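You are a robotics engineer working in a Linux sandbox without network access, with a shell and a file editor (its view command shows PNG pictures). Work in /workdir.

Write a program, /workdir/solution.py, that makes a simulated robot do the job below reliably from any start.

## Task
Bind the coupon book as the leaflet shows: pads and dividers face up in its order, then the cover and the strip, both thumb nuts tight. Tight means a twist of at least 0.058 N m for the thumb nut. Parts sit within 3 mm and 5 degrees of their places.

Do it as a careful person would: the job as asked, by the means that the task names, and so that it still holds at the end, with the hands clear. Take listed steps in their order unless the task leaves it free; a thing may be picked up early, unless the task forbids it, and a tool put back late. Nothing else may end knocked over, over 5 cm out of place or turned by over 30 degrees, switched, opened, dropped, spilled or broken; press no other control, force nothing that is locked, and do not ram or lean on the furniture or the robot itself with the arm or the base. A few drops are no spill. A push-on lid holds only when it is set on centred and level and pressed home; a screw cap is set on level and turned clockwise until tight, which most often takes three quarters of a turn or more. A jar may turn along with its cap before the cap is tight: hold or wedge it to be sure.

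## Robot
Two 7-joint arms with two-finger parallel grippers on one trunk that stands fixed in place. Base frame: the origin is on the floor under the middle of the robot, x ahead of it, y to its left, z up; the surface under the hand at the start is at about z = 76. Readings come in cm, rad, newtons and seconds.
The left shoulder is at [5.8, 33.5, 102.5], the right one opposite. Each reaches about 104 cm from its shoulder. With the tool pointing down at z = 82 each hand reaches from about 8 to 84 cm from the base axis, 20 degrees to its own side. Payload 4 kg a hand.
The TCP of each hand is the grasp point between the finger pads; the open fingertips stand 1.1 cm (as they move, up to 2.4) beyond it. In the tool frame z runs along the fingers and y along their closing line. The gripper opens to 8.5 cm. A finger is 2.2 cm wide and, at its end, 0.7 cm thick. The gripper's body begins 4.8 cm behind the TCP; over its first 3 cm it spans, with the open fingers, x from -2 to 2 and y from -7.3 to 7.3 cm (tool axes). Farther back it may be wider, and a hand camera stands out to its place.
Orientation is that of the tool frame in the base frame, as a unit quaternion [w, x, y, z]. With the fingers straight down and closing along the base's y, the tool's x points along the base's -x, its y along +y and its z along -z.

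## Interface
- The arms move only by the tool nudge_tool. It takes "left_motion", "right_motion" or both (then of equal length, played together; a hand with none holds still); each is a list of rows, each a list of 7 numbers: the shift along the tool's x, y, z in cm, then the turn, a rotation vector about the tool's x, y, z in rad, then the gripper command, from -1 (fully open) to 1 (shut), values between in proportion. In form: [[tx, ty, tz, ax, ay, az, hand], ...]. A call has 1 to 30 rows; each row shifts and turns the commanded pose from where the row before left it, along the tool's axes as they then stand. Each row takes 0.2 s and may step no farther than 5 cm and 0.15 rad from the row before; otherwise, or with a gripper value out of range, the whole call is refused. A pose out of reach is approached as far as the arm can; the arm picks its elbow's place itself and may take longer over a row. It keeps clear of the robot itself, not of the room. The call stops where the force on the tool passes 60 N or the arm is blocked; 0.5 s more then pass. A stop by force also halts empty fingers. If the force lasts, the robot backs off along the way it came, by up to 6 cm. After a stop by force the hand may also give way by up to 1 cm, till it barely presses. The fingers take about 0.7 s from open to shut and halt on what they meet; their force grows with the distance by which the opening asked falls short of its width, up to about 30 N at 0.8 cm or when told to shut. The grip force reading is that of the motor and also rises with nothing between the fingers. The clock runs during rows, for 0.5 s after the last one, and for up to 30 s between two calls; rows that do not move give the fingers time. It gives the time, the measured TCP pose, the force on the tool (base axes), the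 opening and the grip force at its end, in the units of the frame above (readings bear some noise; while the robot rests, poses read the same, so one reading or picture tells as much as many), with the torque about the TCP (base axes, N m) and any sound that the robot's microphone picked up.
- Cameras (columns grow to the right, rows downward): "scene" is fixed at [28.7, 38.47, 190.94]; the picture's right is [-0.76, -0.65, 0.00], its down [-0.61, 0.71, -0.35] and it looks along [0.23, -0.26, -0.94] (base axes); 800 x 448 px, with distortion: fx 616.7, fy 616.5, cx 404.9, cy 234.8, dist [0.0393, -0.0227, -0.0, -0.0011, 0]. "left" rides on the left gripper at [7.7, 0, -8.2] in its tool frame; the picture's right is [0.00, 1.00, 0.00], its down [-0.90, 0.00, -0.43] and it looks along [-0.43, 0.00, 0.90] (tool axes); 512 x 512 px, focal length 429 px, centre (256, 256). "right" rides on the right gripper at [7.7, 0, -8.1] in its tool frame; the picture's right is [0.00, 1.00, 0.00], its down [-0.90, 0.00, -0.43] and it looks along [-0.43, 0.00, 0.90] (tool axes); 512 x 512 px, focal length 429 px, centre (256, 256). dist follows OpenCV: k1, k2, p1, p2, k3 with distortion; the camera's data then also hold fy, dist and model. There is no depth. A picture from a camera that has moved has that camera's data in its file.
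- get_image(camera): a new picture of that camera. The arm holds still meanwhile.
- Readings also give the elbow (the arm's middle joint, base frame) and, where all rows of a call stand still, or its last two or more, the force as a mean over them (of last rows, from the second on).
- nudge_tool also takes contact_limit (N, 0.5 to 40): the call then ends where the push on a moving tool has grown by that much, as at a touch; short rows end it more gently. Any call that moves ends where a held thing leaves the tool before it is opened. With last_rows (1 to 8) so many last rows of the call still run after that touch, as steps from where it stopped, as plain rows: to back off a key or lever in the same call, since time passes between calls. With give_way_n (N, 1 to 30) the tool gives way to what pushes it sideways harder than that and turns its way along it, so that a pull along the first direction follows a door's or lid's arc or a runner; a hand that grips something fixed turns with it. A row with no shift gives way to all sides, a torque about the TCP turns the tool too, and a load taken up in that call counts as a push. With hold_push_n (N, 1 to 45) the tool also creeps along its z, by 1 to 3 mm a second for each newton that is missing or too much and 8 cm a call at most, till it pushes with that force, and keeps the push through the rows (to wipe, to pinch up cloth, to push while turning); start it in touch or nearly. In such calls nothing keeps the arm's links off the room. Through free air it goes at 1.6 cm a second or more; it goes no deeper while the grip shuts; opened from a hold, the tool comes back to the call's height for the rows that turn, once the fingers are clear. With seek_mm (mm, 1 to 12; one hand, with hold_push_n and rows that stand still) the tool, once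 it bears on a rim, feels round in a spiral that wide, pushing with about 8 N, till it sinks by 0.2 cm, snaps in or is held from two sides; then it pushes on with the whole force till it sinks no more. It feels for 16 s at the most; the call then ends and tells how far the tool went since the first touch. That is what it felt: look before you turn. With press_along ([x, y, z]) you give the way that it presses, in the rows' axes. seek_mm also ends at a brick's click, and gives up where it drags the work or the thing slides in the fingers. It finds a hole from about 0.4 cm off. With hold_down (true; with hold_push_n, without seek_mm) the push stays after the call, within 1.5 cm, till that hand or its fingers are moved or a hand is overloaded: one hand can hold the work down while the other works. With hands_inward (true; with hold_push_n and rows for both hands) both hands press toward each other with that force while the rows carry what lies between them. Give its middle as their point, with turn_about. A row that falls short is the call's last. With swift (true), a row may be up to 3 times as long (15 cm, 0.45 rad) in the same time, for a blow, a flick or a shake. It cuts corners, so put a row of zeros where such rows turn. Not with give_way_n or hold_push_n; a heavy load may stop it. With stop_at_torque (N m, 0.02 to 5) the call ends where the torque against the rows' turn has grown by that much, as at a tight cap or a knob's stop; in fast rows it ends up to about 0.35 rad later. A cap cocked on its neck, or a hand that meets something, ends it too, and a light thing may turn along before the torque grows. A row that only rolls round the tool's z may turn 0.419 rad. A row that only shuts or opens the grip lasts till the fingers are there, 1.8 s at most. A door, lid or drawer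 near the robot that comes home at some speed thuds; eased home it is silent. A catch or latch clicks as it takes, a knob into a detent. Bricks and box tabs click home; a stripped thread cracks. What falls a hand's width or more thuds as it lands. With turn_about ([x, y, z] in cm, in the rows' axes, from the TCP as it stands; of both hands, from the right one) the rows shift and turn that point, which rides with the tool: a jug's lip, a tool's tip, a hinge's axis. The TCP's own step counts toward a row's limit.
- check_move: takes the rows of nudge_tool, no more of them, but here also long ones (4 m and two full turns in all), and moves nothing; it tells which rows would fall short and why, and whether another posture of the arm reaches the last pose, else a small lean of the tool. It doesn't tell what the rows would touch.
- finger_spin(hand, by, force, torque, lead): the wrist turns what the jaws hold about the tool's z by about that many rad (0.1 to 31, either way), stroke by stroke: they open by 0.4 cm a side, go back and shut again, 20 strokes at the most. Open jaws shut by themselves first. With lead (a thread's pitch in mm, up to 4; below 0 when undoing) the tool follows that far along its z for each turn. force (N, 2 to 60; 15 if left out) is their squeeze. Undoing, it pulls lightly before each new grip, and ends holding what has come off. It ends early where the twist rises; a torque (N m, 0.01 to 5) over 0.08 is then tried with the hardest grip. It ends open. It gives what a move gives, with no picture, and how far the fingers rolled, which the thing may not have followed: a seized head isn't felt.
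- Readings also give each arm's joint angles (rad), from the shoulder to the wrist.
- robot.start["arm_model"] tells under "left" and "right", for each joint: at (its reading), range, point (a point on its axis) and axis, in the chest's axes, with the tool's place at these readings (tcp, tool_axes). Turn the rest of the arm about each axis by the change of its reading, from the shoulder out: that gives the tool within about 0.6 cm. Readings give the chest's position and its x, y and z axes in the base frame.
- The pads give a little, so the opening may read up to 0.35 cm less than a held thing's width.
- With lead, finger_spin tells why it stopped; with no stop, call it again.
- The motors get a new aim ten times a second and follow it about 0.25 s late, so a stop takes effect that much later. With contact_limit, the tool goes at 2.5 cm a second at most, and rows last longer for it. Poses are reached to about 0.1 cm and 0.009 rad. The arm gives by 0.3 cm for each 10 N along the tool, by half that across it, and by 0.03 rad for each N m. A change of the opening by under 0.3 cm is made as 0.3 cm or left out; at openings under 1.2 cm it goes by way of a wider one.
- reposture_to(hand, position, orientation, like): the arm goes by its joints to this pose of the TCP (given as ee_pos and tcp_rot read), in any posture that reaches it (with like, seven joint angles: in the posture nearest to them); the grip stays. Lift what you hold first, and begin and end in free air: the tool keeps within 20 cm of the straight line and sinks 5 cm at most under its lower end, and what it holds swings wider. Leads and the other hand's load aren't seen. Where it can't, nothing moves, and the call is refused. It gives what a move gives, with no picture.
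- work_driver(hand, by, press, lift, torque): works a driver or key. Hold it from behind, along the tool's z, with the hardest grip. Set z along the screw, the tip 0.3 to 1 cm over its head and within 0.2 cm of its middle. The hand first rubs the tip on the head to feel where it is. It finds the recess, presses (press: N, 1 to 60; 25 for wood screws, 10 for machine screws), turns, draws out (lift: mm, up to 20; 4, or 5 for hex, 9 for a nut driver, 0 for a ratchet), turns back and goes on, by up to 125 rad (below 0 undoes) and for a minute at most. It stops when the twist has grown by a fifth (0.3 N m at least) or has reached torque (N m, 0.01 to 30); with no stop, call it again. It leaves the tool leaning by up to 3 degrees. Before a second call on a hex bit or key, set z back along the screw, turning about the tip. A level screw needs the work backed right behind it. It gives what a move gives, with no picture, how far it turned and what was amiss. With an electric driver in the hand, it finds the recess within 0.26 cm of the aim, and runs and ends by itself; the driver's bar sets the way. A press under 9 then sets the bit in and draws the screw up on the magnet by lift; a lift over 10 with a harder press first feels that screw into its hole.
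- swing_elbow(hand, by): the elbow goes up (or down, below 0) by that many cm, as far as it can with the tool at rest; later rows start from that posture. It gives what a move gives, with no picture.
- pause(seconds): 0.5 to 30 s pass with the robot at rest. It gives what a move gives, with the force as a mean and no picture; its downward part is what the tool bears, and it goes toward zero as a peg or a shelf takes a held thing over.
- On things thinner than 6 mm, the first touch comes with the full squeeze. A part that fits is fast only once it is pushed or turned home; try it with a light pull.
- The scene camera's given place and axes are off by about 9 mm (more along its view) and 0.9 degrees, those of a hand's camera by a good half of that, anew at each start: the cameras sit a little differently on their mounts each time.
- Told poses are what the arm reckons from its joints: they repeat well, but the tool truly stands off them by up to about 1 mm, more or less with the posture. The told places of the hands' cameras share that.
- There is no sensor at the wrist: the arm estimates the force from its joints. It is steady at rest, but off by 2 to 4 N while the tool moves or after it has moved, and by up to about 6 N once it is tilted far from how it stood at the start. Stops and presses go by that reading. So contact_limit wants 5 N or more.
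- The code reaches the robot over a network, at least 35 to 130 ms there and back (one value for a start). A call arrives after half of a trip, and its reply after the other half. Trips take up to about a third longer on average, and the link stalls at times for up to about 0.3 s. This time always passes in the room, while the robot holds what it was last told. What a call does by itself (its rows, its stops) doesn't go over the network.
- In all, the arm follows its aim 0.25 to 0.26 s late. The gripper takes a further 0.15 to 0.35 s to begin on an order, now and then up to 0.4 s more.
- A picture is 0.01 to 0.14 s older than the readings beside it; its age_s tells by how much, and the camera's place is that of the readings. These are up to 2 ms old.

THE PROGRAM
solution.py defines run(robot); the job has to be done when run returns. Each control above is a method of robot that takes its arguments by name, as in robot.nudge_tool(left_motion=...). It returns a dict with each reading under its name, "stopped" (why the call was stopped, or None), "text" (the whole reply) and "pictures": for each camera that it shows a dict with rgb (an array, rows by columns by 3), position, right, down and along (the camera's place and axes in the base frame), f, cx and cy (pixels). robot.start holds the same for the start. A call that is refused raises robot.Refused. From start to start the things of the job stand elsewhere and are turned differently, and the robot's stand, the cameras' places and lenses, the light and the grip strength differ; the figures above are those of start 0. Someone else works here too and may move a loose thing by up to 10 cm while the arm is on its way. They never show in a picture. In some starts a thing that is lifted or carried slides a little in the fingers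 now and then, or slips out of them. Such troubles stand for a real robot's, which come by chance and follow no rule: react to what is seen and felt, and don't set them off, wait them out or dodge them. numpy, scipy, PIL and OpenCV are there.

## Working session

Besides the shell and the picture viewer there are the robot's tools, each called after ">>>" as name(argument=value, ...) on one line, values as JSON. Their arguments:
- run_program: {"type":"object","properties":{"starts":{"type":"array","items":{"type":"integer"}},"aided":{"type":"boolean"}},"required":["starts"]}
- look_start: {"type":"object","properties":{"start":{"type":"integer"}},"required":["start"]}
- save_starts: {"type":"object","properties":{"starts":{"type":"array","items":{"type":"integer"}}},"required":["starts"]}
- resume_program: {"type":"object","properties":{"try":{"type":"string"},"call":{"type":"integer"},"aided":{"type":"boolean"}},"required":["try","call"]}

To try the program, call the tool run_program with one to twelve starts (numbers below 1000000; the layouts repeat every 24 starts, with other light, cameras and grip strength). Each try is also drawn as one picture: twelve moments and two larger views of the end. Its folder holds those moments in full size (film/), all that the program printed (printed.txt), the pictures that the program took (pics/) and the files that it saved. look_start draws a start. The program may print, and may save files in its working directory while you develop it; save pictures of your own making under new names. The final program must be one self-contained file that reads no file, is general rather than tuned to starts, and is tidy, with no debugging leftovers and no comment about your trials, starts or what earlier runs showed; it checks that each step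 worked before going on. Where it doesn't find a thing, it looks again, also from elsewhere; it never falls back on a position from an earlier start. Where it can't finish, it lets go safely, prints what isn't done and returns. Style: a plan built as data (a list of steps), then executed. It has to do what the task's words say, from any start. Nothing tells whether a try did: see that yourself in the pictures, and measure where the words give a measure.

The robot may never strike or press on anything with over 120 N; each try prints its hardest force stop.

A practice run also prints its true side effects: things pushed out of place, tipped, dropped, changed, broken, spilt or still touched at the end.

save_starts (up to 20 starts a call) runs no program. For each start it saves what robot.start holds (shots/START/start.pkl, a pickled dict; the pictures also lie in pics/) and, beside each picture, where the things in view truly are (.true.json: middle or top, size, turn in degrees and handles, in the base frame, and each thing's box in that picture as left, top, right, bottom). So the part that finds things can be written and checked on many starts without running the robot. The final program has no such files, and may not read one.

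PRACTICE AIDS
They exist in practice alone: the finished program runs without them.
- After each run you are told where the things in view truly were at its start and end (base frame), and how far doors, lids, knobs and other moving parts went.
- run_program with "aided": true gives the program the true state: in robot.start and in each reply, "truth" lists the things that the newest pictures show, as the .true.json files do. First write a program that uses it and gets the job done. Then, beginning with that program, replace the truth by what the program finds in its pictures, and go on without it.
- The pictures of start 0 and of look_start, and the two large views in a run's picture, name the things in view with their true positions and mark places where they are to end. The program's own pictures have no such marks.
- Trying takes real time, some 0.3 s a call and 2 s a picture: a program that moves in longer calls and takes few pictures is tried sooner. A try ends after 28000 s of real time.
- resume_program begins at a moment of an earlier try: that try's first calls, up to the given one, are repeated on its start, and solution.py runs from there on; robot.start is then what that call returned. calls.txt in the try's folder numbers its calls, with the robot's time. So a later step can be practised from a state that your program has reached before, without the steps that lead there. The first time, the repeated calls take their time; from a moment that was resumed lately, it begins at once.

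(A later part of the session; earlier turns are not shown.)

```bash
cd /workdir; cat src/g_bind.py src/y_run.py
```

```text
# ---------------------------------------------------------------- binding

class Lost(Trouble):
    """The thing has left the fingers."""


class Missed(Trouble):
    """No hand got hold of the thing."""


class Binder:
    """The steps of the job."""

    TRIAL_OFFSETS = ((0, 0), (0, 0), (0, 0.1), (0, -0.1), (0.1, 0), (-0.1, 0), (0, 0))
    IN_HAND = (1.5, 0.1, 0.5, 0.06, 0.2, 0.02)
    NUT_IN_HAND = (0.5, 0.02, 0.05, 1e-3, 0.03, 1e-4)
    DRAG_PUSH, NUT_PUSH, BOOK_PUSH, EDGE_PUSH = 6, 8, 18, 9

    def __init__(self, robot):
        self.rig, self.desk = Rig(robot), Desk()
        self.pilot = Pilot(self.rig, self.desk)
        self.scout = Scout(self.rig, self.desk, self.pilot)
        self.planner = Planner(self.rig, self.desk)
        self.held, self.doubts = None, []
        self.begin_step()

    def begin_step(self):
        self.misses, self.searched_at = 0, None

    def survey(self):
        if self.desk.board is None:
            self.scout.find_board()
        self.scout.survey()

    def calibrate(self):
        for arm in self.rig.arms:
            if not arm.calibrated:
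                self.scout.calibrate(arm)

    # Taking and carrying

    def approach(self, grasps, what):
        """Brings the open hand before the first of the grasps that it can get to."""
        for grasp in islice(grasps, 4):
            if self.pilot.go(grasp.arm, grasp.source @ grasp.hold @ shift(z=-APPROACH), grasp.opening):
                return grasp
        raise Missed(f"neither hand can get at the {what}")

    def seize(self, grasp, points, what):
        """Goes in, shuts the fingers and makes sure that they hold the thing."""
        arm, goal = grasp.arm, grasp.source @ grasp.hold
        arm.resume_here()
        if not (arm.line(goal @ shift(z=-2.5)) and arm.line(goal, 0.4, contact_limit=8)):
            if gap(arm.tool, goal)[0] > 0.25:
                raise Missed(f"the fingers met something over the {what}")
        arm.grip(grasp.width - SQUEEZE)
        if not arm.holds(grasp.width):
            arm.grip(grasp.opening)
            raise Missed(f"the fingers missed the {what}")
        hold = invert(grasp.source) @ arm.tool
        grasp.hold = shift(0, grasp.hold[1, 3] - hold[1, 3]) @ hold
        arm.load, self.held = apply(invert(grasp.hold), points), grasp

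    def confirm(self, grasp, what):
        if not grasp.arm.holds(grasp.width) or "held thing left" in str(self.rig.reading["stopped"]):
            raise Lost(f"the {what} has left the fingers")

    def lift(self, grasp, height, what):
        grasp.arm.rise(height)
        self.confirm(grasp, what)

    def carry(self, grasp, place, what):
        try:
            arrived = self.pilot.go(grasp.arm, place @ grasp.hold)
        finally:
            self.confirm(grasp, what)
        if not arrived:
            raise Trouble(f"the {what} can't be brought to the book")

    def slide(self, grasp, place, what, stride=1.0, **options):
        """Takes the held thing straight to a place; tells whether nothing stopped it."""
        arrived = grasp.arm.line(place @ grasp.hold, stride, **options)
        self.confirm(grasp, what)
        return arrived

    def let_go(self, grasp):
        grasp.arm.grip(grasp.opening)
        grasp.arm.load, self.held = np.zeros((0, 3)), None

    def back_off(self, arm, distance=APPROACH):
        arm.resume_here()
        arm.follow([arm.within_reach(tool) for tool in between(arm.aim, arm.aim @ shift(z=-distance), None, 2.0, 6)])

    def find_in_hand(self, grasp, shape, leeway, view, what):
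        """Finds how the thing sits in the fingers now; returns its pose."""
        expected = view.tool @ invert(grasp.hold)
        pivot = grasp.hold[0, 3] + fingertip(grasp.width) * grasp.hold[0, 2]

        def merit(found):
            return found.support - 0.1 * (gap(found.pose, expected)[0] > 0.3)

        best = fit(shape, expected, [view], leeway, NARROW[1:])
        for slip, pitch in sorted(product((0, 0.5, -0.5, 1.1, -1.1), (0, 8, -8, 18, -18)), key=lambda pair: np.abs(pair) @ (10, 1)):
            if merit(best) > 0.87:
                break
            start = expected @ shift(pivot) @ turn("y", pitch) @ shift(slip - pivot)
            best = max(best, fit(shape, start, [view], leeway, NARROW), key=merit)
        if not best.good(0.55, 0.3):
            raise Trouble(f"the {what} can't be made out in the fingers")
        grasp.hold = invert(best.pose) @ view.tool
        grasp.arm.load = apply(invert(view.tool) @ best.pose @ invert(expected) @ view.tool, grasp.arm.load)
        return best.pose

    def check_book(self, view):
        """Makes sure that the book is in its place; if a search has just found it there, a poor view is let pass."""
        desk = self.desk
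        if not self.scout.follow_book([view]) and (self.searched_at is None or gap(self.searched_at, desk.book)[0] > 0.35):
            self.searched_at = desk.book
            desk.astray.add(BACK)
            raise Trouble("the book doesn't show where it was")

    def put_back(self):
        """Sets down what a hand holds where it was taken from."""
        grasp = self.held
        try:
            if grasp.arm.holds(grasp.width):
                self.lift(grasp, max(BOARD_TOP + HOVER - (grasp.arm.tool @ invert(grasp.hold))[2, 3], 0), "load")
                self.carry(grasp, shift(z=3) @ grasp.source, "load")
                self.slide(grasp, shift(z=0.05) @ grasp.source, "load", 0.4, contact_limit=8)
        finally:
            self.let_go(grasp)

    def clear_hands(self):
        """Lets go safely and lifts both hands off the work."""
        try:
            if self.held:
                self.put_back()
        except Trouble as trouble:
            print(trouble)
        for arm in sorted(self.rig.arms, key=lambda arm: arm.tool[2, 2]):
            if arm.tool[2, 3] < BOARD_TOP + 11:
                if 0.5 < arm.read("width") and arm.read("grip_force") > 6:
                    arm.grip(min(arm.read("width") + NUT_PLAY, FULL_OPENING))
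                arm.rise(2.0)
                self.back_off(arm, 6)

    def withdraw(self):
        self.clear_hands()
        for arm in self.rig.arms:
            try:
                self.pilot.rest(arm)
            except Trouble as trouble:
                print(trouble)

    # Pads, dividers, cover and strip

    def find(self, *parts):
        for part in parts:
            if part in self.desk.astray or part not in self.desk.places:
                self.scout.search(part)

    def lay(self, part):
        desk = self.desk
        self.find(BACK, part)
        if desk.is_threaded(part) and not desk.is_seated(part):
            self.shove(part, self.planner.pushes(part))
        for _ in range(3):
            if desk.is_seated(part) or not self.is_cramped(part) or not self.shove(part, self.planner.drags(part)):
                break
        if not desk.is_seated(part):
            try:
                grasp, self.misses = self.pick(part), 0
            except Missed:
                self.misses += 1
                raise
            try:
                self.thread(part, grasp)
            except Lost:
                desk.places[part] = grasp.arm.tool @ invert(grasp.hold)
                raise
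            finally:
                desk.places.setdefault(part, grasp.source)
            self.inspect(part, grasp.arm)
        desk.stacked.append(part)
        del desk.places[part]

    def is_cramped(self, part):
        """Whether a part had better be slid into the open before it is taken."""
        return self.misses > 1 or not any(self.planner.card_grasps(part, bold=self.desk.on_rails(part)))

    def pick(self, part):
        desk = self.desk
        desk.astray.add(part)
        for _ in range(3):
            grasp, last = self.approach(self.planner.card_grasps(part), part.name), desk.places[part]
            views = [self.pilot.look(grasp.arm)]
            found = self.scout.spot(part, last, views, 2.5, SETTLED)
            if found is None or discord(part, found.pose, views) > 0.35:
                raise Trouble(f"the {part.name} is not where it was")
            placed = desk.places[part] = holes_to_the_back(part, found.pose, views)
            if gap(placed, last)[0] < 0.4 and gap(placed, last)[1] < 3:
                grasp.source = placed @ invert(last) @ grasp.source
                self.seize(grasp, part_points(part), part.name)
                del desk.places[part]
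                return grasp
        raise Trouble(f"the {part.name} won't stay put")

    def shove(self, part, ways):
        """Slides a part by a fingertip, in the first of the ways that a hand can; tells whether one could."""
        desk, barred = self.desk, []
        for arm, tool, way in islice(ways, 40):
            if any(arm is other and gap(tool, there)[0] < 1 and gap(tool, there)[1] < 10 for other, there in barred):
                continue
            if not self.pilot.go(arm, shift(z=APPROACH) @ tool, 0):
                barred.append((arm, tool))
                continue
            desk.astray.add(part)
            arm.line(shift(z=2) @ tool)
            arm.line(tool, 0.4, contact_limit=6)
            for share, rows in ((0, 6), (0.3, 20), (0.7, 20)):
                arm.press([shift(*share * way * (row + 1) / rows) @ arm.aim for row in range(rows)], self.DRAG_PUSH)
            pushed = desk.nuts_in_way(part, way)
            desk.places[part], self.misses = shift(*way) @ desk.places[part], 0
            arm.rise(APPROACH)
            self.find(part)
            for nut in pushed:
                desk.forget_nut(nut)
                self.scout.search_nut()
            return True
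        return False

    def sight(self, part, grasp):
        """A view past the held part, which is masked in it; also returns where the part is."""
        view = self.pilot.look(grasp.arm)
        placed = self.find_in_hand(grasp, part_shape(part), self.IN_HAND, view, part.name)
        view.hide(apply(placed, part_points(part)), 4)
        return view, placed

    def thread(self, part, grasp):
        """Brings the held part's holes over the posts, lowers it along them and lets go."""
        desk, arm, what = self.desk, grasp.arm, part.name
        on_posts = distances(apply(grasp.source, part_points(part)), desk.book_boxes()).min() < 0.5
        self.lift(grasp, BOARD_TOP + HOVER - grasp.source[2, 3] if on_posts else 2.0, what)
        for aside in self.TRIAL_OFFSETS:
            self.carry(grasp, hover_place(desk.book, grasp.hold, HOVER), what)
            self.check_book(self.sight(part, grasp)[0])
            above = desk.book @ shift(*aside, POST_HEIGHT) @ shift(0, BACK.hole_y - part.hole_y)
            release = desk.seat(part) @ shift(*aside, overhang(grasp.hold, part.width) + 0.1)
            entered = shift(z=max(-0.8, release[2, 3] - above[2, 3])) @ above
            arm.resume_here()
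            self.slide(grasp, shift(z=1.4) @ above, what, 1.5)
            self.slide(grasp, shift(z=0.3) @ above, what, 0.4)
            if self.slide(grasp, entered, what, 0.1, contact_limit=6):
                error = invert(entered) @ self.sight(part, grasp)[1]
                if slope(error) < 2.5 and abs(error[2, 3]) < 0.25:
                    self.slide(grasp, release, what, 0.4, contact_limit=8)
                    self.let_go(grasp)
                    desk.places[part] = desk.seat(part)
                    return
            self.lift(grasp, HOVER - POST_HEIGHT + 0.8, what)
        raise Trouble(f"the {what} won't go on the posts")

    def inspect(self, part, arm):
        """Makes sure that the part lies flat on top of the stack."""
        desk = self.desk
        self.back_off(arm)
        view, seat = self.pilot.look(arm), desk.seat(part)
        found = fit(lambda eye: outline(part, eye), seat, [view], (0.3, 0.3, 0.3, 0.03, 0.03, 0.03), NARROW)
        below = ([BACK] + desk.stacked)[-1]
        desk.places[part] = found.pose
        if not (found.good(0.6) and desk.is_seated(part) and (part is STRIP or discord(part, seat, [view]) < discord(below, seat, [view]))):
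            raise Trouble(f"the {part.name} doesn't show on top of the stack")
        desk.astray.discard(part)
        desk.stacked.append(part)
        self.scout.follow_book([view])
        desk.stacked.pop()

    # Thumb nuts

    def set_nut(self, side):
        desk = self.desk
        self.find(BACK)
        if desk.lost_nut is not None and gap(desk.lost_nut, desk.post(side, NUT_ENTRY))[0] < 2.5:
            post = desk.post(side, NUT_ENTRY)[:3, 3]
            arm = self.scout.watcher(post)
            if self.nut_sits(side, self.pilot.look_at(arm, post, 20, bearing(post - arm.shoulder))):
                return
        if desk.lost_nut is not None:
            self.scout.search_nut()
        for _ in range(6):
            grasp = self.pick_nut(side)
            try:
                if grasp.berth is None:
                    self.cap(side, grasp)
                    break
                self.put_nut_down(grasp)
            finally:
                desk.lost_nut = grasp.arm.tool @ invert(grasp.hold)
        else:
            raise Trouble("the thumb nut can't be stood up")
        self.back_off(grasp.arm, 5)
        if not self.nut_sits(side, self.pilot.look(grasp.arm)):
            raise Trouble("the thumb nut doesn't show on its post")

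    def nut_sits(self, side, view):
        self.check_book(view)
        if self.scout.nut_on_post(side, view) is not None:
            self.desk.nuts_on[side], self.desk.lost_nut = NUT_ENTRY, None
        return side in self.desk.nuts_on

    def pick_nut(self, side):
        desk, searched = self.desk, False
        for _ in range(4):
            if not desk.nuts:
                self.scout.search_nut()
            last = min(desk.nuts, key=lambda nut: gap(nut, desk.post(side, 0))[0] + 2 * tilt_of(nut))
            grasps = self.planner.nut_grasps(last, side) if tilt_of(last) == ON_FOOT else self.planner.nut_moves(last)
            try:
                grasp = self.approach(grasps, "thumb nut")
            finally:
                desk.forget_nut(last)
            placed = self.scout.nut_again(last, self.pilot.look(grasp.arm))
            if placed is None and not searched:
                self.scout.search_nut()
                searched = True
            elif placed is not None and (gap(placed, last)[0] > 0.4 or gap(placed, last)[1] > 15):
                desk.nuts.append(placed)
            else:
                grasp.source = grasp.source if placed is None else placed @ invert(last) @ grasp.source
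                self.seize(grasp, NUT_POINTS, "thumb nut")
                return grasp
        raise Trouble("the thumb nut won't stay put")

    def put_nut_down(self, grasp):
        what = "thumb nut"
        self.lift(grasp, 2.5, what)
        self.carry(grasp, shift(z=2.5) @ grasp.berth, what)
        self.slide(grasp, shift(z=0.6) @ grasp.berth, what)
        self.slide(grasp, grasp.berth, what, 0.2, contact_limit=8)
        self.let_go(grasp)
        self.back_off(grasp.arm, 5)
        ground = footing(grasp.berth)
        self.desk.nuts.append(shift(z=BOARD_TOP - ground[2, 3]) @ grasp.berth)

    def sight_nut(self, grasp):
        """A view past the held nut, which is masked in it."""
        view = self.pilot.look(grasp.arm)
        view.hide(apply(self.find_in_hand(grasp, nut_shape, self.NUT_IN_HAND, view, "thumb nut"), NUT_POINTS), 2)
        return view

    def cap(self, side, grasp):
        """Sets the held nut over the tip of its post and lets go."""
        desk, arm, what = self.desk, grasp.arm, "thumb nut"
        self.lift(grasp, max(BOARD_TOP + HOVER - grasp.source[2, 3], 1), what)
        for aside in self.TRIAL_OFFSETS:
            self.carry(grasp, desk.post(side, HOVER) @ shift(0, -2.5) @ turn("z", grasp.spin), what)
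            self.check_book(self.sight_nut(grasp))
            tip = desk.post(side, POST_HEIGHT) @ shift(*aside) @ turn("z", grasp.spin)
            arm.resume_here()
            self.slide(grasp, shift(z=1.2) @ tip, what, 1.5)
            self.slide(grasp, shift(z=0.3) @ tip, what, 0.4)
            if not self.slide(grasp, shift(z=NUT_ENTRY - POST_HEIGHT - 0.25) @ tip, what, 0.1, contact_limit=6):
                arm.press([arm.aim] * 4, self.NUT_PUSH)
            if (arm.tool @ invert(grasp.hold))[2, 3] < BOARD_TOP + (NUT_ENTRY + POST_HEIGHT) / 2 or self.has_caught(grasp):
                return self.let_go(grasp)
        raise Trouble("the thumb nut won't go on its post")

    def has_caught(self, grasp):
        """Lifts the held nut a little; if the book comes with it, the thread has caught and both go down again."""
        arm, down = grasp.arm, grasp.arm.tool
        self.lift(grasp, HOVER - POST_HEIGHT, "thumb nut")
        view = self.pilot.look(arm)
        view.hide(apply(view.tool, arm.load), 4)
        if self.scout.follow_book([view]):
            return False
        arm.line(down, 0.3, contact_limit=8)
        return True

    def tighten(self, side):
        """Runs a nut down its post, then turns it home while the other hand holds the book down."""
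        desk, top = self.desk, stack_height(self.desk.stacked)
        self.find(BACK)
        arm, press, ends = self.bring_hands(side)
        if desk.nuts_on[side] > top + 1.5 * NUT_PITCH:
            above = arm.aim
            self.wind(arm, side, ends, top + 1.5 * NUT_PITCH)
            arm.grip(NUT_OPENING)
            arm.rise(2.5)
            arm.line(above)
            self.check_book(self.pilot.look(arm))
        self.hold_book(self.rig.other(arm), desk.book @ press, self.EDGE_PUSH if abs(press[0, 3]) > 5.5 else self.BOOK_PUSH)
        self.check_book(self.pilot.look(arm))
        self.wind(arm, side, ends, top - NUT_PITCH / 2)
        for _ in range(3):
            twist_felt = self.feel_twist(arm, side)
            if twist_felt > TIGHT_TWIST:
                print(f"The {SIDES[side]} thumb nut bears a twist of about {twist_felt:.2f} N m.")
                break
        else:
            self.doubts.append(f"the {SIDES[side]} thumb nut is turned home, but its twist reads only {twist_felt:.2f} N m")
        self.clear_hands()
        self.pilot.rest(arm)

    def bring_hands(self, side):
        """Brings one hand over a nut and the other over the cover.

        Returns the first, the pose in the book's frame at which the second is to press, and the stroke's ends.
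        """
        for arm, press in islice(self.planner.pressing_poses(side), 5):
            ends, on_book = self.planner.stroke_ends(arm, side), invert(self.desk.book) @ press
            above = arm.within_reach(shift(z=6) @ self.planner.wrench_pose(arm, side, np.mean(ends)))
            try:
                there = self.pilot.go(self.rig.other(arm), shift(z=4) @ press, 0) and self.pilot.go(arm, above, NUT_OPENING, alone=False)
            except Trouble as trouble:
                print(trouble)
                continue
            if there and all(arm.can_follow(arm.rolled(np.mean(ends) - end, ROLL_STEP)) for end in ends):
                self.check_book(self.pilot.look(arm))
                return arm, on_book, ends
        raise Trouble("the hands can't get at the book together")

    def hold_book(self, arm, tool, force):
        arm.line(shift(z=1) @ tool)
        arm.line(tool, 0.5, contact_limit=8)
        arm.press([arm.aim] * 10, force, hold_down=True)
        if not -0.9 < arm.tool[2, 3] - tool[2, 3] < 0.1:
            raise Trouble("the fingers don't bear on the cover")

    def wind(self, arm, side, ends, height):
        """Brings the fingers down round a nut and turns it, stroke by stroke, till its foot must be at this height."""
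        wrench, span = self.planner.wrench_pose(arm, side, ends[1]), ends[0] - ends[1]
        arm.line(shift(z=2.5) @ wrench)
        arm.line(wrench, 0.5, contact_limit=8)
        if gap(arm.tool, wrench)[0] > 0.3:
            raise Trouble("the fingers can't get round the thumb nut")
        while self.desk.nuts_on[side] > height:
            self.stroke(arm, side, span, span)

    def stroke(self, arm, side, back, forth):
        """Opens the fingers, turns them back round the nut, shuts them and turns the nut, by so many degrees."""
        width = 2 * NUT_RADIUS
        idling = [arm.aim] + arm.rolled(-back, ROLL_STEP)
        working = [idling[-1]] + arm.rolled(forth, ROLL_STEP, idling[-1])
        arm.follow(idling + working, [NUT_OPENING] * len(idling) + [width - SQUEEZE] * len(working))
        if self.rig.reading["stopped"] or not arm.holds(width):
            raise Trouble("the fingers lost the thumb nut")
        self.desk.nuts_on[side] -= NUT_PITCH * forth / 360

    def feel_twist(self, arm, side):
        """Turns the nut on a little; returns the torque that this takes more than the same turn of the open hand."""
        self.stroke(arm, side, 70, 42)
        gripping = self.torque(arm, 14)
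        arm.grip(NUT_OPENING)
        return gripping - self.torque(arm, 14)

    def torque(self, arm, degrees, steps=10):
        """The torque against a clockwise turn; one reading is rough, so it is the mean over many small steps."""
        readings = []
        for _ in range(steps):
            arm.follow(arm.rolled(degrees / steps, ROLL_STEP))
            readings.append(arm.read("moment")[2])
        return np.mean(readings)


# ---------------------------------------------------------------- the plan

@dataclass(frozen=True)
class Step:
    what: str
    action: str
    arguments: tuple = ()
    attempts: int = 12


PLAN = [
    Step("finding the parts", "survey", attempts=3),
    Step("calibrating the other camera", "calibrate", attempts=3),
    *[Step(f"laying the {part.name} on the posts", "lay", (part,)) for part in LAYERS],
    *[Step(f"setting on the {name} thumb nut", "set_nut", (side,)) for side, name in SIDES.items()],
    *[Step(f"tightening the {name} thumb nut", "tighten", (side,), 6) for side, name in SIDES.items()],
]


def perform(binder, step):
    """Does a step, anew after each trouble; tells whether it was done."""
    binder.begin_step()
    for _ in range(step.attempts):
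        try:
            getattr(binder, step.action)(*step.arguments)
            return True
        except Trouble as trouble:
            print(f"While {step.what}: {trouble}.")
            binder.clear_hands()
    return False


def run(robot):
    binder, left = Binder(robot), list(PLAN)
    try:
        while left and perform(binder, left[0]):
            left.pop(0)
    finally:
        binder.withdraw()
        for doubt in binder.doubts:
            print(f"Not sure: {doubt}.")
        print("Not done: " + "; ".join(step.what for step in left) + "." if left else "The coupon book is bound.")
```

```bash
cd /workdir; cat src/f_plan.py; cat tmp/t_sp3.py; cat tmp/t_book.py | head -60; ls tmp/x_*; tail -25 runs/034_start16/dev.txt | cut -c1-220
```

```text
# ---------------------------------------------------------------- choosing grasps
# A hold is the tool's pose in the frame of the thing that it holds.

APPROACH = 8.0
CARD_PLAY, NUT_PLAY, SQUEEZE = 1.0, 1.5, 0.9
HOVER, NUT_GRIP_HEIGHT = POST_HEIGHT + 1.6, 0.3
NUT_OPENING, STROKE, ROLL_STEP = 2 * NUT_RADIUS + NUT_PLAY, 167, 23.9
GRAZE, DEAREST = 0.25, 16
# Where a fingertip may hold the book down, with x toward the nut; away from the middle it tilts the cover.
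PRESSING_SPOTS = [(0, (-2, -0.8)), (6, (-2, -1.6)), (8, (0, -1.6)), (10, (1.2, -2.1)), (15, (-5, -1.6)), (25, (5.5, -2.2))]


@dataclass
class Grasp:
    arm: Arm
    hold: np.ndarray
    width: float
    play: float
    source: np.ndarray
    spin: float = 0.0
    berth: np.ndarray = None

    @property
    def opening(self):
        return self.width + self.play


def fingertips(width, outer=True):
    """The corners of both fingertips round a thing of this width, in the tool frame."""
    return grid((-1.1, 1.1), np.array([-1, 1]) * (width / 2 + 0.7 * outer), (fingertip(width),))


def overhang(hold, width):
    """How far the fingertips reach below the underside of what they hold."""
    return max(-apply(hold, np.vstack([fingertips(width), fingertips(width, False)]))[:, 2].min(), 0)


def aimed(orientation, width, placed, tips_at, through, floor=BOARD_TOP + 0.1):
    """The hold with the higher fingertip at tips_at, or as low as the floor allows, whose axis meets a point.

    Also returns the height of that fingertip in the thing's frame.
    """
    higher = apply(orientation, fingertips(width, False))[:, 2].reshape(2, 2).min(0).max()
    for _ in range(2):
        z = tips_at - higher
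        axis = orientation[:3, 2]
        hold = shift(*(np.array(through) + axis * (z - through[2]) / axis[2])) @ orientation
        lowest = apply(placed @ hold, np.vstack([fingertips(width), fingertips(width, False)]))[:, 2].min()
        tips_at += max(floor - lowest, 0) / placed[2, 2]
    return hold, z + higher


def card_options(bold):
    """Ways to take a flat part across its width, with what speaks against each; bold ones take it by an end or askew.

    The fingertips reach under the part, stay beside it, or graze what it lies on with their corners.
    """
    for side, offset, tilt, roll, skew, (depth, extra) in product(
            (180, 0), (0, 0.7, -0.7, 2.5, -2.5, 4.5, -4.5), (0, 12, -12, 24, -24, 35, -35, 45, -45),
            (0, 3, -3, 5, -5, 7, -7, 10, -10), (0, 10, -10), (("under", 0), ("beside", 2), ("grazing", 3))):
        toward_camera = offset * np.cos(np.radians(side)) > 1
        cost = (0.05 * abs(tilt) + 0.4 * abs(roll) + 0.3 * abs(offset) + 0.4 * abs(skew) + 1.5 * toward_camera
                + 0.3 * (side == 0) + extra)
        if cost < 11 and (depth != "grazing" or abs(tilt) > 20 and not skew) and (bold or abs(offset) < 3 and not skew):
            yield cost, (side, offset, tilt, roll, skew, depth)


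def nut_options():
    for yaw, tilt, offset in product(range(0, 360, 10), (0, 15, -15, 30, -30), (0, 0.5, -0.5)):
        yield 0.08 * abs(tilt) + 4 * abs(offset), (yaw, tilt, offset)


def slanted(nut, orientation):
    """A slanted tool whose fingertips just cover the middle of a nut's knurl, a corner of them nearly at the ground."""
    edge = apply(nut, (0, 0, NUT_SHOULDER / 2)) + 0.1 * orientation[:3, 2]
    rise = orientation[2, 0]
    aside = (footing(nut)[2, 3] + 0.1 + 1.1 * abs(rise) - edge[2]) / rise
    return pose(orientation[:3, :3], edge) @ shift(aside, 0, -fingertip(2 * NUT_RADIUS))


def hover_place(book, hold, height):
    """Where a thing waits in front of the posts so that the camera sees both it and them."""
    return book @ shift(-2.5 * np.sign(hold[0, 0]), -4.0, height)


def cheapest_first(options, rate):
    """Yields plans by cost; each option has a cost of its own, and rate lists its plans with what they add."""
    plans = []
    for cost, option in sorted(options, key=lambda pair: pair[0]):
        while plans and plans[0][0] <= cost:
            yield plans.pop(0)[1]
        plans = sorted(plans + [(cost + extra, plan) for extra, plan in rate(*option)], key=lambda pair: pair[0])
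    yield from (plan for _, plan in plans)


class Planner:
    """Chooses how the hands take, put and hold things."""

    def __init__(self, rig, desk):
        self.rig, self.desk = rig, desk

    def strain(self, arm, tools):
        """What speaks against the arm at these poses; infinite if it can't get there."""
        spare = min(arm.reach_to_spare(tool) for tool in tools)
        if not arm.calibrated or spare < 0.3 or not all(arm.reaches(tool, bend=12) for tool in tools):
            return np.inf
        return (0.3 * max(2.5 - spare, 0) + 0.02 * max(max(abs(arm.winding(tool)) for tool in tools) - 90, 0)
                + 0.05 * max(25 - min(arm.wrist_bend(tool) for tool in tools), 0) + 0.7 * arm.is_resting())

    def crowding(self, tool, width, play, boxes):
        """What speaks against the hand's coming in to this pose; infinite if it would touch something."""
        way_in = [tool @ shift(z=-back) for back in (0, 0.5, 1, 2, 3.5, 5.5, APPROACH)]
        spots = [apply(tool, hand_points(width))] + [apply(step, hand_points(width + play)) for step in way_in]
        room = distances(np.vstack(spots), boxes).min()
        posts = apply(invert(tool), [self.desk.post(side, POST_HEIGHT)[:3, 3] for side in SIDES])
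        under_palm = (posts[:, 2] < -4.2) & (np.abs(posts[:, 0]) < 2.7) & (np.abs(posts[:, 1]) < 7.5)
        if room < 0.04 or under_palm.any() or np.vstack(spots)[:, 2].min() < BOARD_TOP + 0.04:
            return np.inf
        return 5 * max(0.6 - room, 0)

    def card_grasps(self, part, bold=True):
        desk, placed = self.desk, self.desk.places[part]
        boxes = desk.obstacles(but=part)

        def rate(side, offset, tilt, roll, skew, depth):
            orientation = turn("x", roll) @ turn("z", side) @ FLIP @ turn("y", tilt)
            tips_at = {"under": -0.3 - abs(tilt) / 150 + abs(roll) / 40, "beside": 0.06, "grazing": 0.1 - GRAZE}[depth]
            give = GRAZE * (depth == "grazing")
            hold, tips_at = aimed(orientation, part.width, placed, tips_at, (offset, 0, part.thick / 2), BOARD_TOP + 0.1 - give)
            source = placed @ shift(offset) @ turn("z", skew) @ shift(-offset)
            pick = source @ hold
            put = desk.seat(part) @ shift(z=overhang(hold, part.width) + 0.1) @ hold
            tools = [pick, pick @ shift(z=-APPROACH), put, desk.book @ shift(0, BACK.hole_y - part.hole_y, HOVER) @ hold,
                     hover_place(desk.book, hold, HOVER) @ hold]
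            bite = part.thick - tips_at
            strains = {arm: self.strain(arm, tools) if bite > 0.2 else np.inf for arm in self.rig.arms}
            if min(strains.values()) == np.inf:
                return []
            cost = 40 * max(min(part.thick + 0.15, 0.45) - bite, 0)
            cost += self.crowding(shift(z=give) @ pick, part.width, CARD_PLAY, boxes)
            cost += self.crowding(put, part.width, CARD_PLAY, boxes) if cost < np.inf else 0
            return [(cost + strain, Grasp(arm, hold, part.width, CARD_PLAY, source))
                    for arm, strain in strains.items() if cost + strain < DEAREST]

        return cheapest_first(card_options(bold), rate)

    def touches(self, part):
        """Poses of the shut hand on a part, the best first.

        A leaning part follows the fingertip only if that presses near the edge that it leans on.
        """
        placed, edge = self.desk.places[part], part.width / 2
        incline = np.degrees(np.arcsin(placed[2, 1]))
        uphill = np.copysign(1, incline)
        spots = np.arange(edge - 0.35, -edge / 2, -0.3) if abs(incline) > 8 else (0, edge / 2, -edge / 2)
        for spot, lean, yaw in product(spots, (0, 15, 30), (0, 90, 180, 270)):
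            orientation = turn("x", uphill * lean - incline) @ turn("z", yaw) @ FLIP
            corners = apply(orientation, fingertips(0))
            heel = corners[corners[:, 2] < corners[:, 2].min() + 0.1].mean(0)
            yield 3 * abs(spot - spots[0]) + lean / 60, placed @ shift(*np.array([0, uphill * spot, part.thick + 0.1]) - heel) @ orientation

    def drags(self, part):
        """Ways to slide a part by a fingertip to where it lies flat and free: the arm, its pose on the part, the shift."""
        desk, placed = self.desk, self.desk.places[part]
        fixtures, obstacles, points = desk.fixtures(but=part), desk.obstacles(but=part), apply(placed, part_points(part))
        flat = shift(z=BOARD_TOP + 0.1 - placed[2, 3]) @ level(placed)
        room = apply(flat, part_points(replace(part, length=part.length + 0.6, width=part.width + 4)))
        leaning = min(distances(points, fixtures).min(), 0) - 0.1
        posts = np.array([desk.post(side, height)[:3, 3] for side in SIDES for height in np.arange(0, POST_HEIGHT, 0.05)])
        touches = [(cost + self.strain(arm, [tool, shift(z=APPROACH) @ tool]), arm, tool) for cost, tool in self.touches(part)
                   if clearance([tool, shift(z=2) @ tool, shift(z=APPROACH) @ tool], hand_points(0), obstacles).min() > 0.1
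                   for arm in self.rig.arms]
        touches = sorted((touch for touch in touches if touch[0] < np.inf), key=lambda touch: touch[0])

        def rate(distance, direction):
            way = apply(turn("z", direction), (distance, 0, 0))
            pushed = desk.nuts_in_way(part, way)
            berth = np.vstack([room] + [apply(footing(nut), 2 * NUT_POINTS) for nut in pushed]) + way
            if not desk.on_board(berth, 0.5) or distances(berth, fixtures).min() < 0.1:
                return []
            if any(distances(points + share * way, fixtures).min() < leaning for share in np.linspace(0, 1, 12)):
                return []
            plans = {}
            for cost, arm, tool in touches:
                tools = [shift(*share * way) @ tool for share in (0.1, 0.3, 0.6, 1)]
                if arm not in plans and self.strain(arm, tools) < np.inf and clearance(tools, hand_points(0), obstacles).min() > 0.05:
                    plans[arm] = cost + 12 * len(pushed), (arm, tool, way)
            return plans.values()

        hooked = distances(posts, [part_box(part, placed)]).min() < 0
        options = [] if hooked or not touches else product(np.arange(1.5, 24, 1.5), range(0, 360, 15))
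        return cheapest_first([(option[0], option) for option in options], rate)

    def pushes(self, part):
        """Ways, of the same form, to push a part that hangs on both posts down along them."""
        desk = self.desk
        spot = apply(desk.places[part], (0, part.hole_y, part.thick))
        way = (BOARD_TOP + stack_height(desk.stacked) + part.thick - spot[2]) * UP

        def rate(arm, yaw):
            tool = shift(*spot + (fingertip(0) + 0.1) * UP) @ turn("z", heading(desk.book) + yaw) @ FLIP
            tools = [shift(z=APPROACH) @ tool, shift(*way) @ tool]
            strain = self.strain(arm, tools) if clearance(tools, hand_points(0), desk.backdrop()).min() > 0.05 else np.inf
            return [(strain, (arm, tool, way))] if strain < np.inf else []

        return cheapest_first([(0, option) for option in product(self.rig.arms, range(0, 360, 45))], rate)

    def nut_grasps(self, nut, side):
        desk, width = self.desk, 2 * NUT_RADIUS
        boxes = desk.obstacles(but=nut)

        def rate(yaw, tilt, offset):
            source = nut @ turn("z", yaw)
            hold, _ = aimed(FLIP @ turn("y", tilt), width, source, NUT_GRIP_HEIGHT - abs(tilt) / 200, (offset, 0, 0.6))
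            pick, plans = source @ hold, []
            for arm in self.rig.arms:
                cost = self.strain(arm, [pick, pick @ shift(z=-APPROACH)])
                cost += self.crowding(pick, width, NUT_PLAY, boxes) if cost < np.inf else 0
                for spin in range(0, 360, 30) if cost < np.inf else ():
                    put = desk.post(side, NUT_ENTRY) @ turn("z", spin) @ hold
                    tools = [put, shift(z=3) @ put, desk.post(side, HOVER) @ shift(0, -2.5) @ turn("z", spin) @ hold]
                    inward = 0.5 * (1 + side * np.cos(np.radians(spin)))
                    swing = abs(arm.winding(put) - arm.winding(pick)) / 100
                    total = cost + self.strain(arm, tools) + inward + swing
                    if total < np.inf and clearance(tools, hand_points(NUT_OPENING), desk.backdrop()).min() > 1.5:
                        plans.append((total, Grasp(arm, hold, width, NUT_PLAY, source, spin)))
            return sorted(plans, key=lambda pair: pair[0])[:1]

        return cheapest_first(nut_options(), rate)

    def nut_moves(self, nut):
        """Grasps that put a fallen nut down on the bare board, if they can nearer to standing."""
        desk, now, boxes = self.desk, tilt_of(nut), self.desk.obstacles(but=nut)
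        grounds = [desk.board @ shift(x, y) @ turn("z", yaw) for x, y, yaw in product((0, -7, 7), (-4, -7), range(0, 360, 30))]
        grounds = [ground for ground in grounds if distances(ground[None, :3, 3], boxes)[0] > 4]

        def effort(arm, tools):
            strain = self.strain(arm, tools)
            return strain if strain < np.inf and all(arm.bends_down(tool) for tool in tools) else np.inf

        def rate(then, yaw, tilt, other):
            ground, width = footing(nut) @ turn("z", yaw), NUT_HEIGHT if now == ON_SIDE and yaw % 180 else 2 * NUT_RADIUS
            if now - then == 90:
                source = ground @ resting(now)
                pick = slanted(source, ground @ turn("y", tilt) @ turn("z", other) @ FLIP)
            else:
                source = footing(nut) @ resting(now)
                pick = ground @ aimed(FLIP @ turn("y", tilt), width, ground, NUT_GRIP_HEIGHT, (other, 0, 0.7))[0]
            hold, crowding, plans = invert(source) @ pick, self.crowding(pick, width, NUT_PLAY, boxes), []
            drop = max(0.1 - apply(resting(then) @ hold, fingertips(width))[:, 2].min(), 0)
            for arm, ground in product(self.rig.arms, grounds) if crowding < np.inf else ():
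                berth = ground @ shift(z=drop) @ resting(then)
                tools = [tool @ shift(z=-back) for tool in (pick, berth @ hold) for back in (0, APPROACH)]
                again = [ground @ turn("y", 60) @ turn("z", 180) @ FLIP @ shift(z=-back) for back in (2, APPROACH + 2)]
                swing = abs(arm.winding(berth @ hold) - arm.winding(pick)) / 100
                cost = crowding + swing + 5 * drop + effort(arm, tools)
                if cost < np.inf and then != ON_FOOT:
                    cost += min(effort(arm, again), 5 if then < now else np.inf)
                if cost < np.inf:
                    plans.append((cost, Grasp(arm, hold, width, NUT_PLAY, source, berth=berth)))
            plans.sort(key=lambda pair: pair[0])
            return islice((plan for plan in plans if self.crowding(plan[1].berth @ hold, width, NUT_PLAY, boxes) < 1), 1)

        turned, then, yaw_step = {ON_SIDE: ((0,), ON_SIDE, 90), ON_BEVEL: ((), ON_SIDE, 180), ON_TOP: (range(0, 360, 15), ON_TOP, 10)}[now]
        options = [(0.05 * (60 - tilt), (now - 90, yaw, tilt, camera)) for yaw, tilt, camera in product(turned, (60, 45, 30), (180, 0))]
        options += [(8 * (then == now) + cost, (then, *option)) for cost, option in nut_options() if option[0] % yaw_step == 0]
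        return cheapest_first(options, rate)

    def wrench_pose(self, arm, side, winding):
        """The upright tool round the nut on a post, its fingertips just over the strip."""
        height = stack_height(self.desk.stacked) + 0.25 + fingertip(2 * NUT_RADIUS)
        position = self.desk.post(side, height)[:3, 3]
        return shift(*position) @ turn("z", bearing(position - arm.shoulder) + winding) @ FLIP

    def stroke_ends(self, arm, side):
        """The windings from and to which the hand can turn a nut without nearing what stands behind the board."""
        windings = np.arange(126, -127, -6)
        tools = [self.wrench_pose(arm, side, winding) for winding in windings]
        free = clearance(tools, hand_points(NUT_OPENING), self.desk.backdrop()) > 1
        longest = max((windings[run[free[run]]] for run in np.split(np.arange(len(free)), np.flatnonzero(~free))), key=len)
        if len(longest) < 10:
            raise Trouble("the hand has no room to turn")
        half = min(STROKE, np.ptp(longest)) / 2
        middle = np.clip(0, longest[-1] + half, longest[0] - half)
        return middle + half, middle - half

    def pressing_poses(self, side):
        """For a nut: the arm that turns it, and poses in which the other one holds the book down, the roomiest first."""
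        desk, top = self.desk, stack_height(self.desk.stacked[:-1])
        boxes, points = desk.obstacles(), hand_points(0)
        swept = {arm: [solid for winding in np.linspace(*self.stroke_ends(arm, side), 13)
                       for solid in hand_boxes(self.wrench_pose(arm, side, winding), NUT_OPENING)]
                 for arm in self.rig.arms if arm.calibrated and arm.reaches(self.wrench_pose(arm, side, 0), 0.1, 12)}

        def rate(turner, spot, azimuth, tilt, camera):
            holder, wrench = self.rig.other(turner), self.wrench_pose(turner, side, 0)
            orientation = turn("z", azimuth) @ turn("y", tilt) @ turn("z", camera) @ FLIP
            heel = apply(orientation, (0, 0, fingertip(0)) + np.array([0, 0.7, 0]) * -np.sign(orientation[2, 1]))
            tool = desk.book @ shift(*np.array([*spot, top + 0.4]) - heel) @ orientation
            if not (holder.reaches(tool, 1) and holder.reaches(shift(z=5) @ tool, 1) and clearance([tool], points, boxes)[0] > 0.05):
                return []
            hands_apart = distances(apply(tool, points), swept[turner]).min()
            arms_apart = np.linalg.norm(holder.skeleton(tool)[:, None] - turner.skeleton(wrench), axis=2).min() - 13
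            cost = (10 / max(hands_apart, 0.1) + 30 / max(arms_apart, 0.1) + 0.5 * max(2 - turner.reach_to_spare(wrench), 0)
                    + 0.05 * max(50 - holder.wrist_bend(tool), 0) + 0.02 * max(abs(holder.winding(tool)) - 90, 0))
            return [(cost + 0.1 * max(tilt - 63, 0), (turner, tool))] if hands_apart > 0.4 else []

        return cheapest_first([(cost, (turner, (x * side, y), *lean)) for turner in swept for cost, (x, y) in PRESSING_SPOTS
                               for lean in product(range(0, 360, 15), (45, 55, 63, 70), (90, -90))], rate)
__name__='x'; exec(open('/workdir/tmp/t_book.py').read())
import time
for s,side,spot in ((16,1,(5.5,-2.2)),(9,-1,(-2,-0.8)),(5,-1,(-5,-1.6)),(0,1,(-2,-0.8)),(21,-1,(-2,0.2))):
    d,rig,get=load1(f'031_start{s}')
    i=[k for k,e in enumerate(d['log']) if e['tag'].startswith('tight')][0]
    v,desk,S=get(i)
    for a in rig.arms: a.calibrated=True
    PRESSING_SPOTS = [(0, spot), (60, (-2, -0.8)), (90, (5.5, -2.2)), (120, (-5, -1.6))]
    t=time.time(); print(s,[(a.name,(invert(desk.book)@T)[:3,3].round(1)) for a,T in islice(Planner(rig,desk).pressing_poses(side),2)],time.time()-t)
exec(open('/workdir/dv.py').read())
def state(d,i,desk=None):
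    S=pickle.loads(d['log'][i]['state']); desk=Desk(); P={p.name:p for p in PARTS}
    desk.board,desk.rails,desk.nuts,desk.nuts_on=S['board'],S['rails'],S['nuts'],S['nuts_on']; desk.stacked=LAYERS[:S['stacked']]; desk.places={P[n]:v for n,v in S['places'].items()}; return desk,S
def load1(run,idx=None):
    d=pickle.load(open(f'/workdir/runs/{run}/log.pkl','rb')); rig=Rig(FakeRobot(d['start']))
    def get(i):
        l=d['log'][i]; rig.reading=l['reading']; arm=rig.arms[l['hand']=='right']; p=dict(l['picture']); p['rgb']=cv2.imdecode(p['rgb'],1)
        arm.mount_error=l['error']; arm.calibrated=not np.allclose(l['error'],np.eye(4))
        v=View(p,arm); v.tag=l['tag']; v.truth=l['truth']; desk,S=state(d,i)
        if desk.board is not None: v.balance(desk.board)
        return v,desk,S
    return d,rig,get
if __name__=='__main__':
    ims=[]
    for run,i in (('025_start2',61),('025_start14',76),('025_start0',71),('025_start6',66),('025_start4',35),('025_start14',75)):
        d,rig,get=load1(run); v,desk,S=get(i); f=fit(desk.shape(BACK),desk.book,[v],ON_BOARD,NARROW); print(f.support)
        ims.append(draw(v,[(desk.shape(BACK),f.pose,(0,255,0))]))
    sheet(ims,3)
tmp/x_bare.py
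tmp/x_e2.py
tmp/x_e3.py
tmp/x_none.py
tmp/x_nut.py
tmp/x_pinch.py
tmp/x_res.py
tmp/x_roll.py
tmp/x_short.py
tmp/x_stack.py
tmp/x_survey.py
tmp/x_tw.py
   [pic 25 sight t193.4]
   in hand support 1.00 sight 0.67
      change [-0.   -0.    0.01] [ 0.09  0.06 -0.03]  vs truth [-0.06 -0.05  0.  ] yaw 0.0 tilt 0.4/0
   [pic 26 inspect t198.9]
   seated True [-0.01  0.06  0.04] [-0.44 -0.01 -0.25] support 1.00 sight 0.82  vs truth [-0.11 -0.02 -0.01] yaw -0.1 tilt 0.4/0
   book True support 0.98 sight 0.92 moved [0.01 0.07] -0.26  vs truth [-0.1  -0.01 -0.  ] yaw -0.1 tilt 0.0/0
   real 160 s
== nut t 198.9
   grasp left x0.0 s0 t0 r0 o0.00
   [pic 27 pick_nut t200.8]
   grip 0.70 1.6 16.7 [0.1, 1.2, -0.3]
   [pic 28 sight_nut t209.7]
   in hand support 0.91 sight 0.58
      change [-0.1   0.01 -0.04] [-0.    1.83  0.  ]  vs truth [ 0.09  0.02 -0.05] yaw 161.1 tilt 1.9/0
   book True support 0.99 sight 0.87 moved [ 0.03 -0.01] 0.04  vs truth [-0.07 -0.02 -0.  ] yaw -0.1 tilt 0.0/0
   let go at [46.35 36.92 81.39]
   [pic 29 set_nut t217.2]
   book True support 0.86 sight 0.73 moved [-0.02  0.01] 0.12  vs truth [ 0.01 -0.02 -0.  ] yaw 0.0 tilt 0.0/0
   nut on post 5.0470231479027206 support 0.94 sight 1.00 [([46.4, 37.0, 82.2], -72.0, 0), ([27.1, 39.9, 77.2], -32.0, 0), ([44.6, 41.0, 79.3], -90.0, 0)]
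   real 79 s
== tightening t 217.2
While tightening: the hands can't get at the book together.
While tightening: the hands can't get at the book together.
   real 0 s
Not done: tightening.
```

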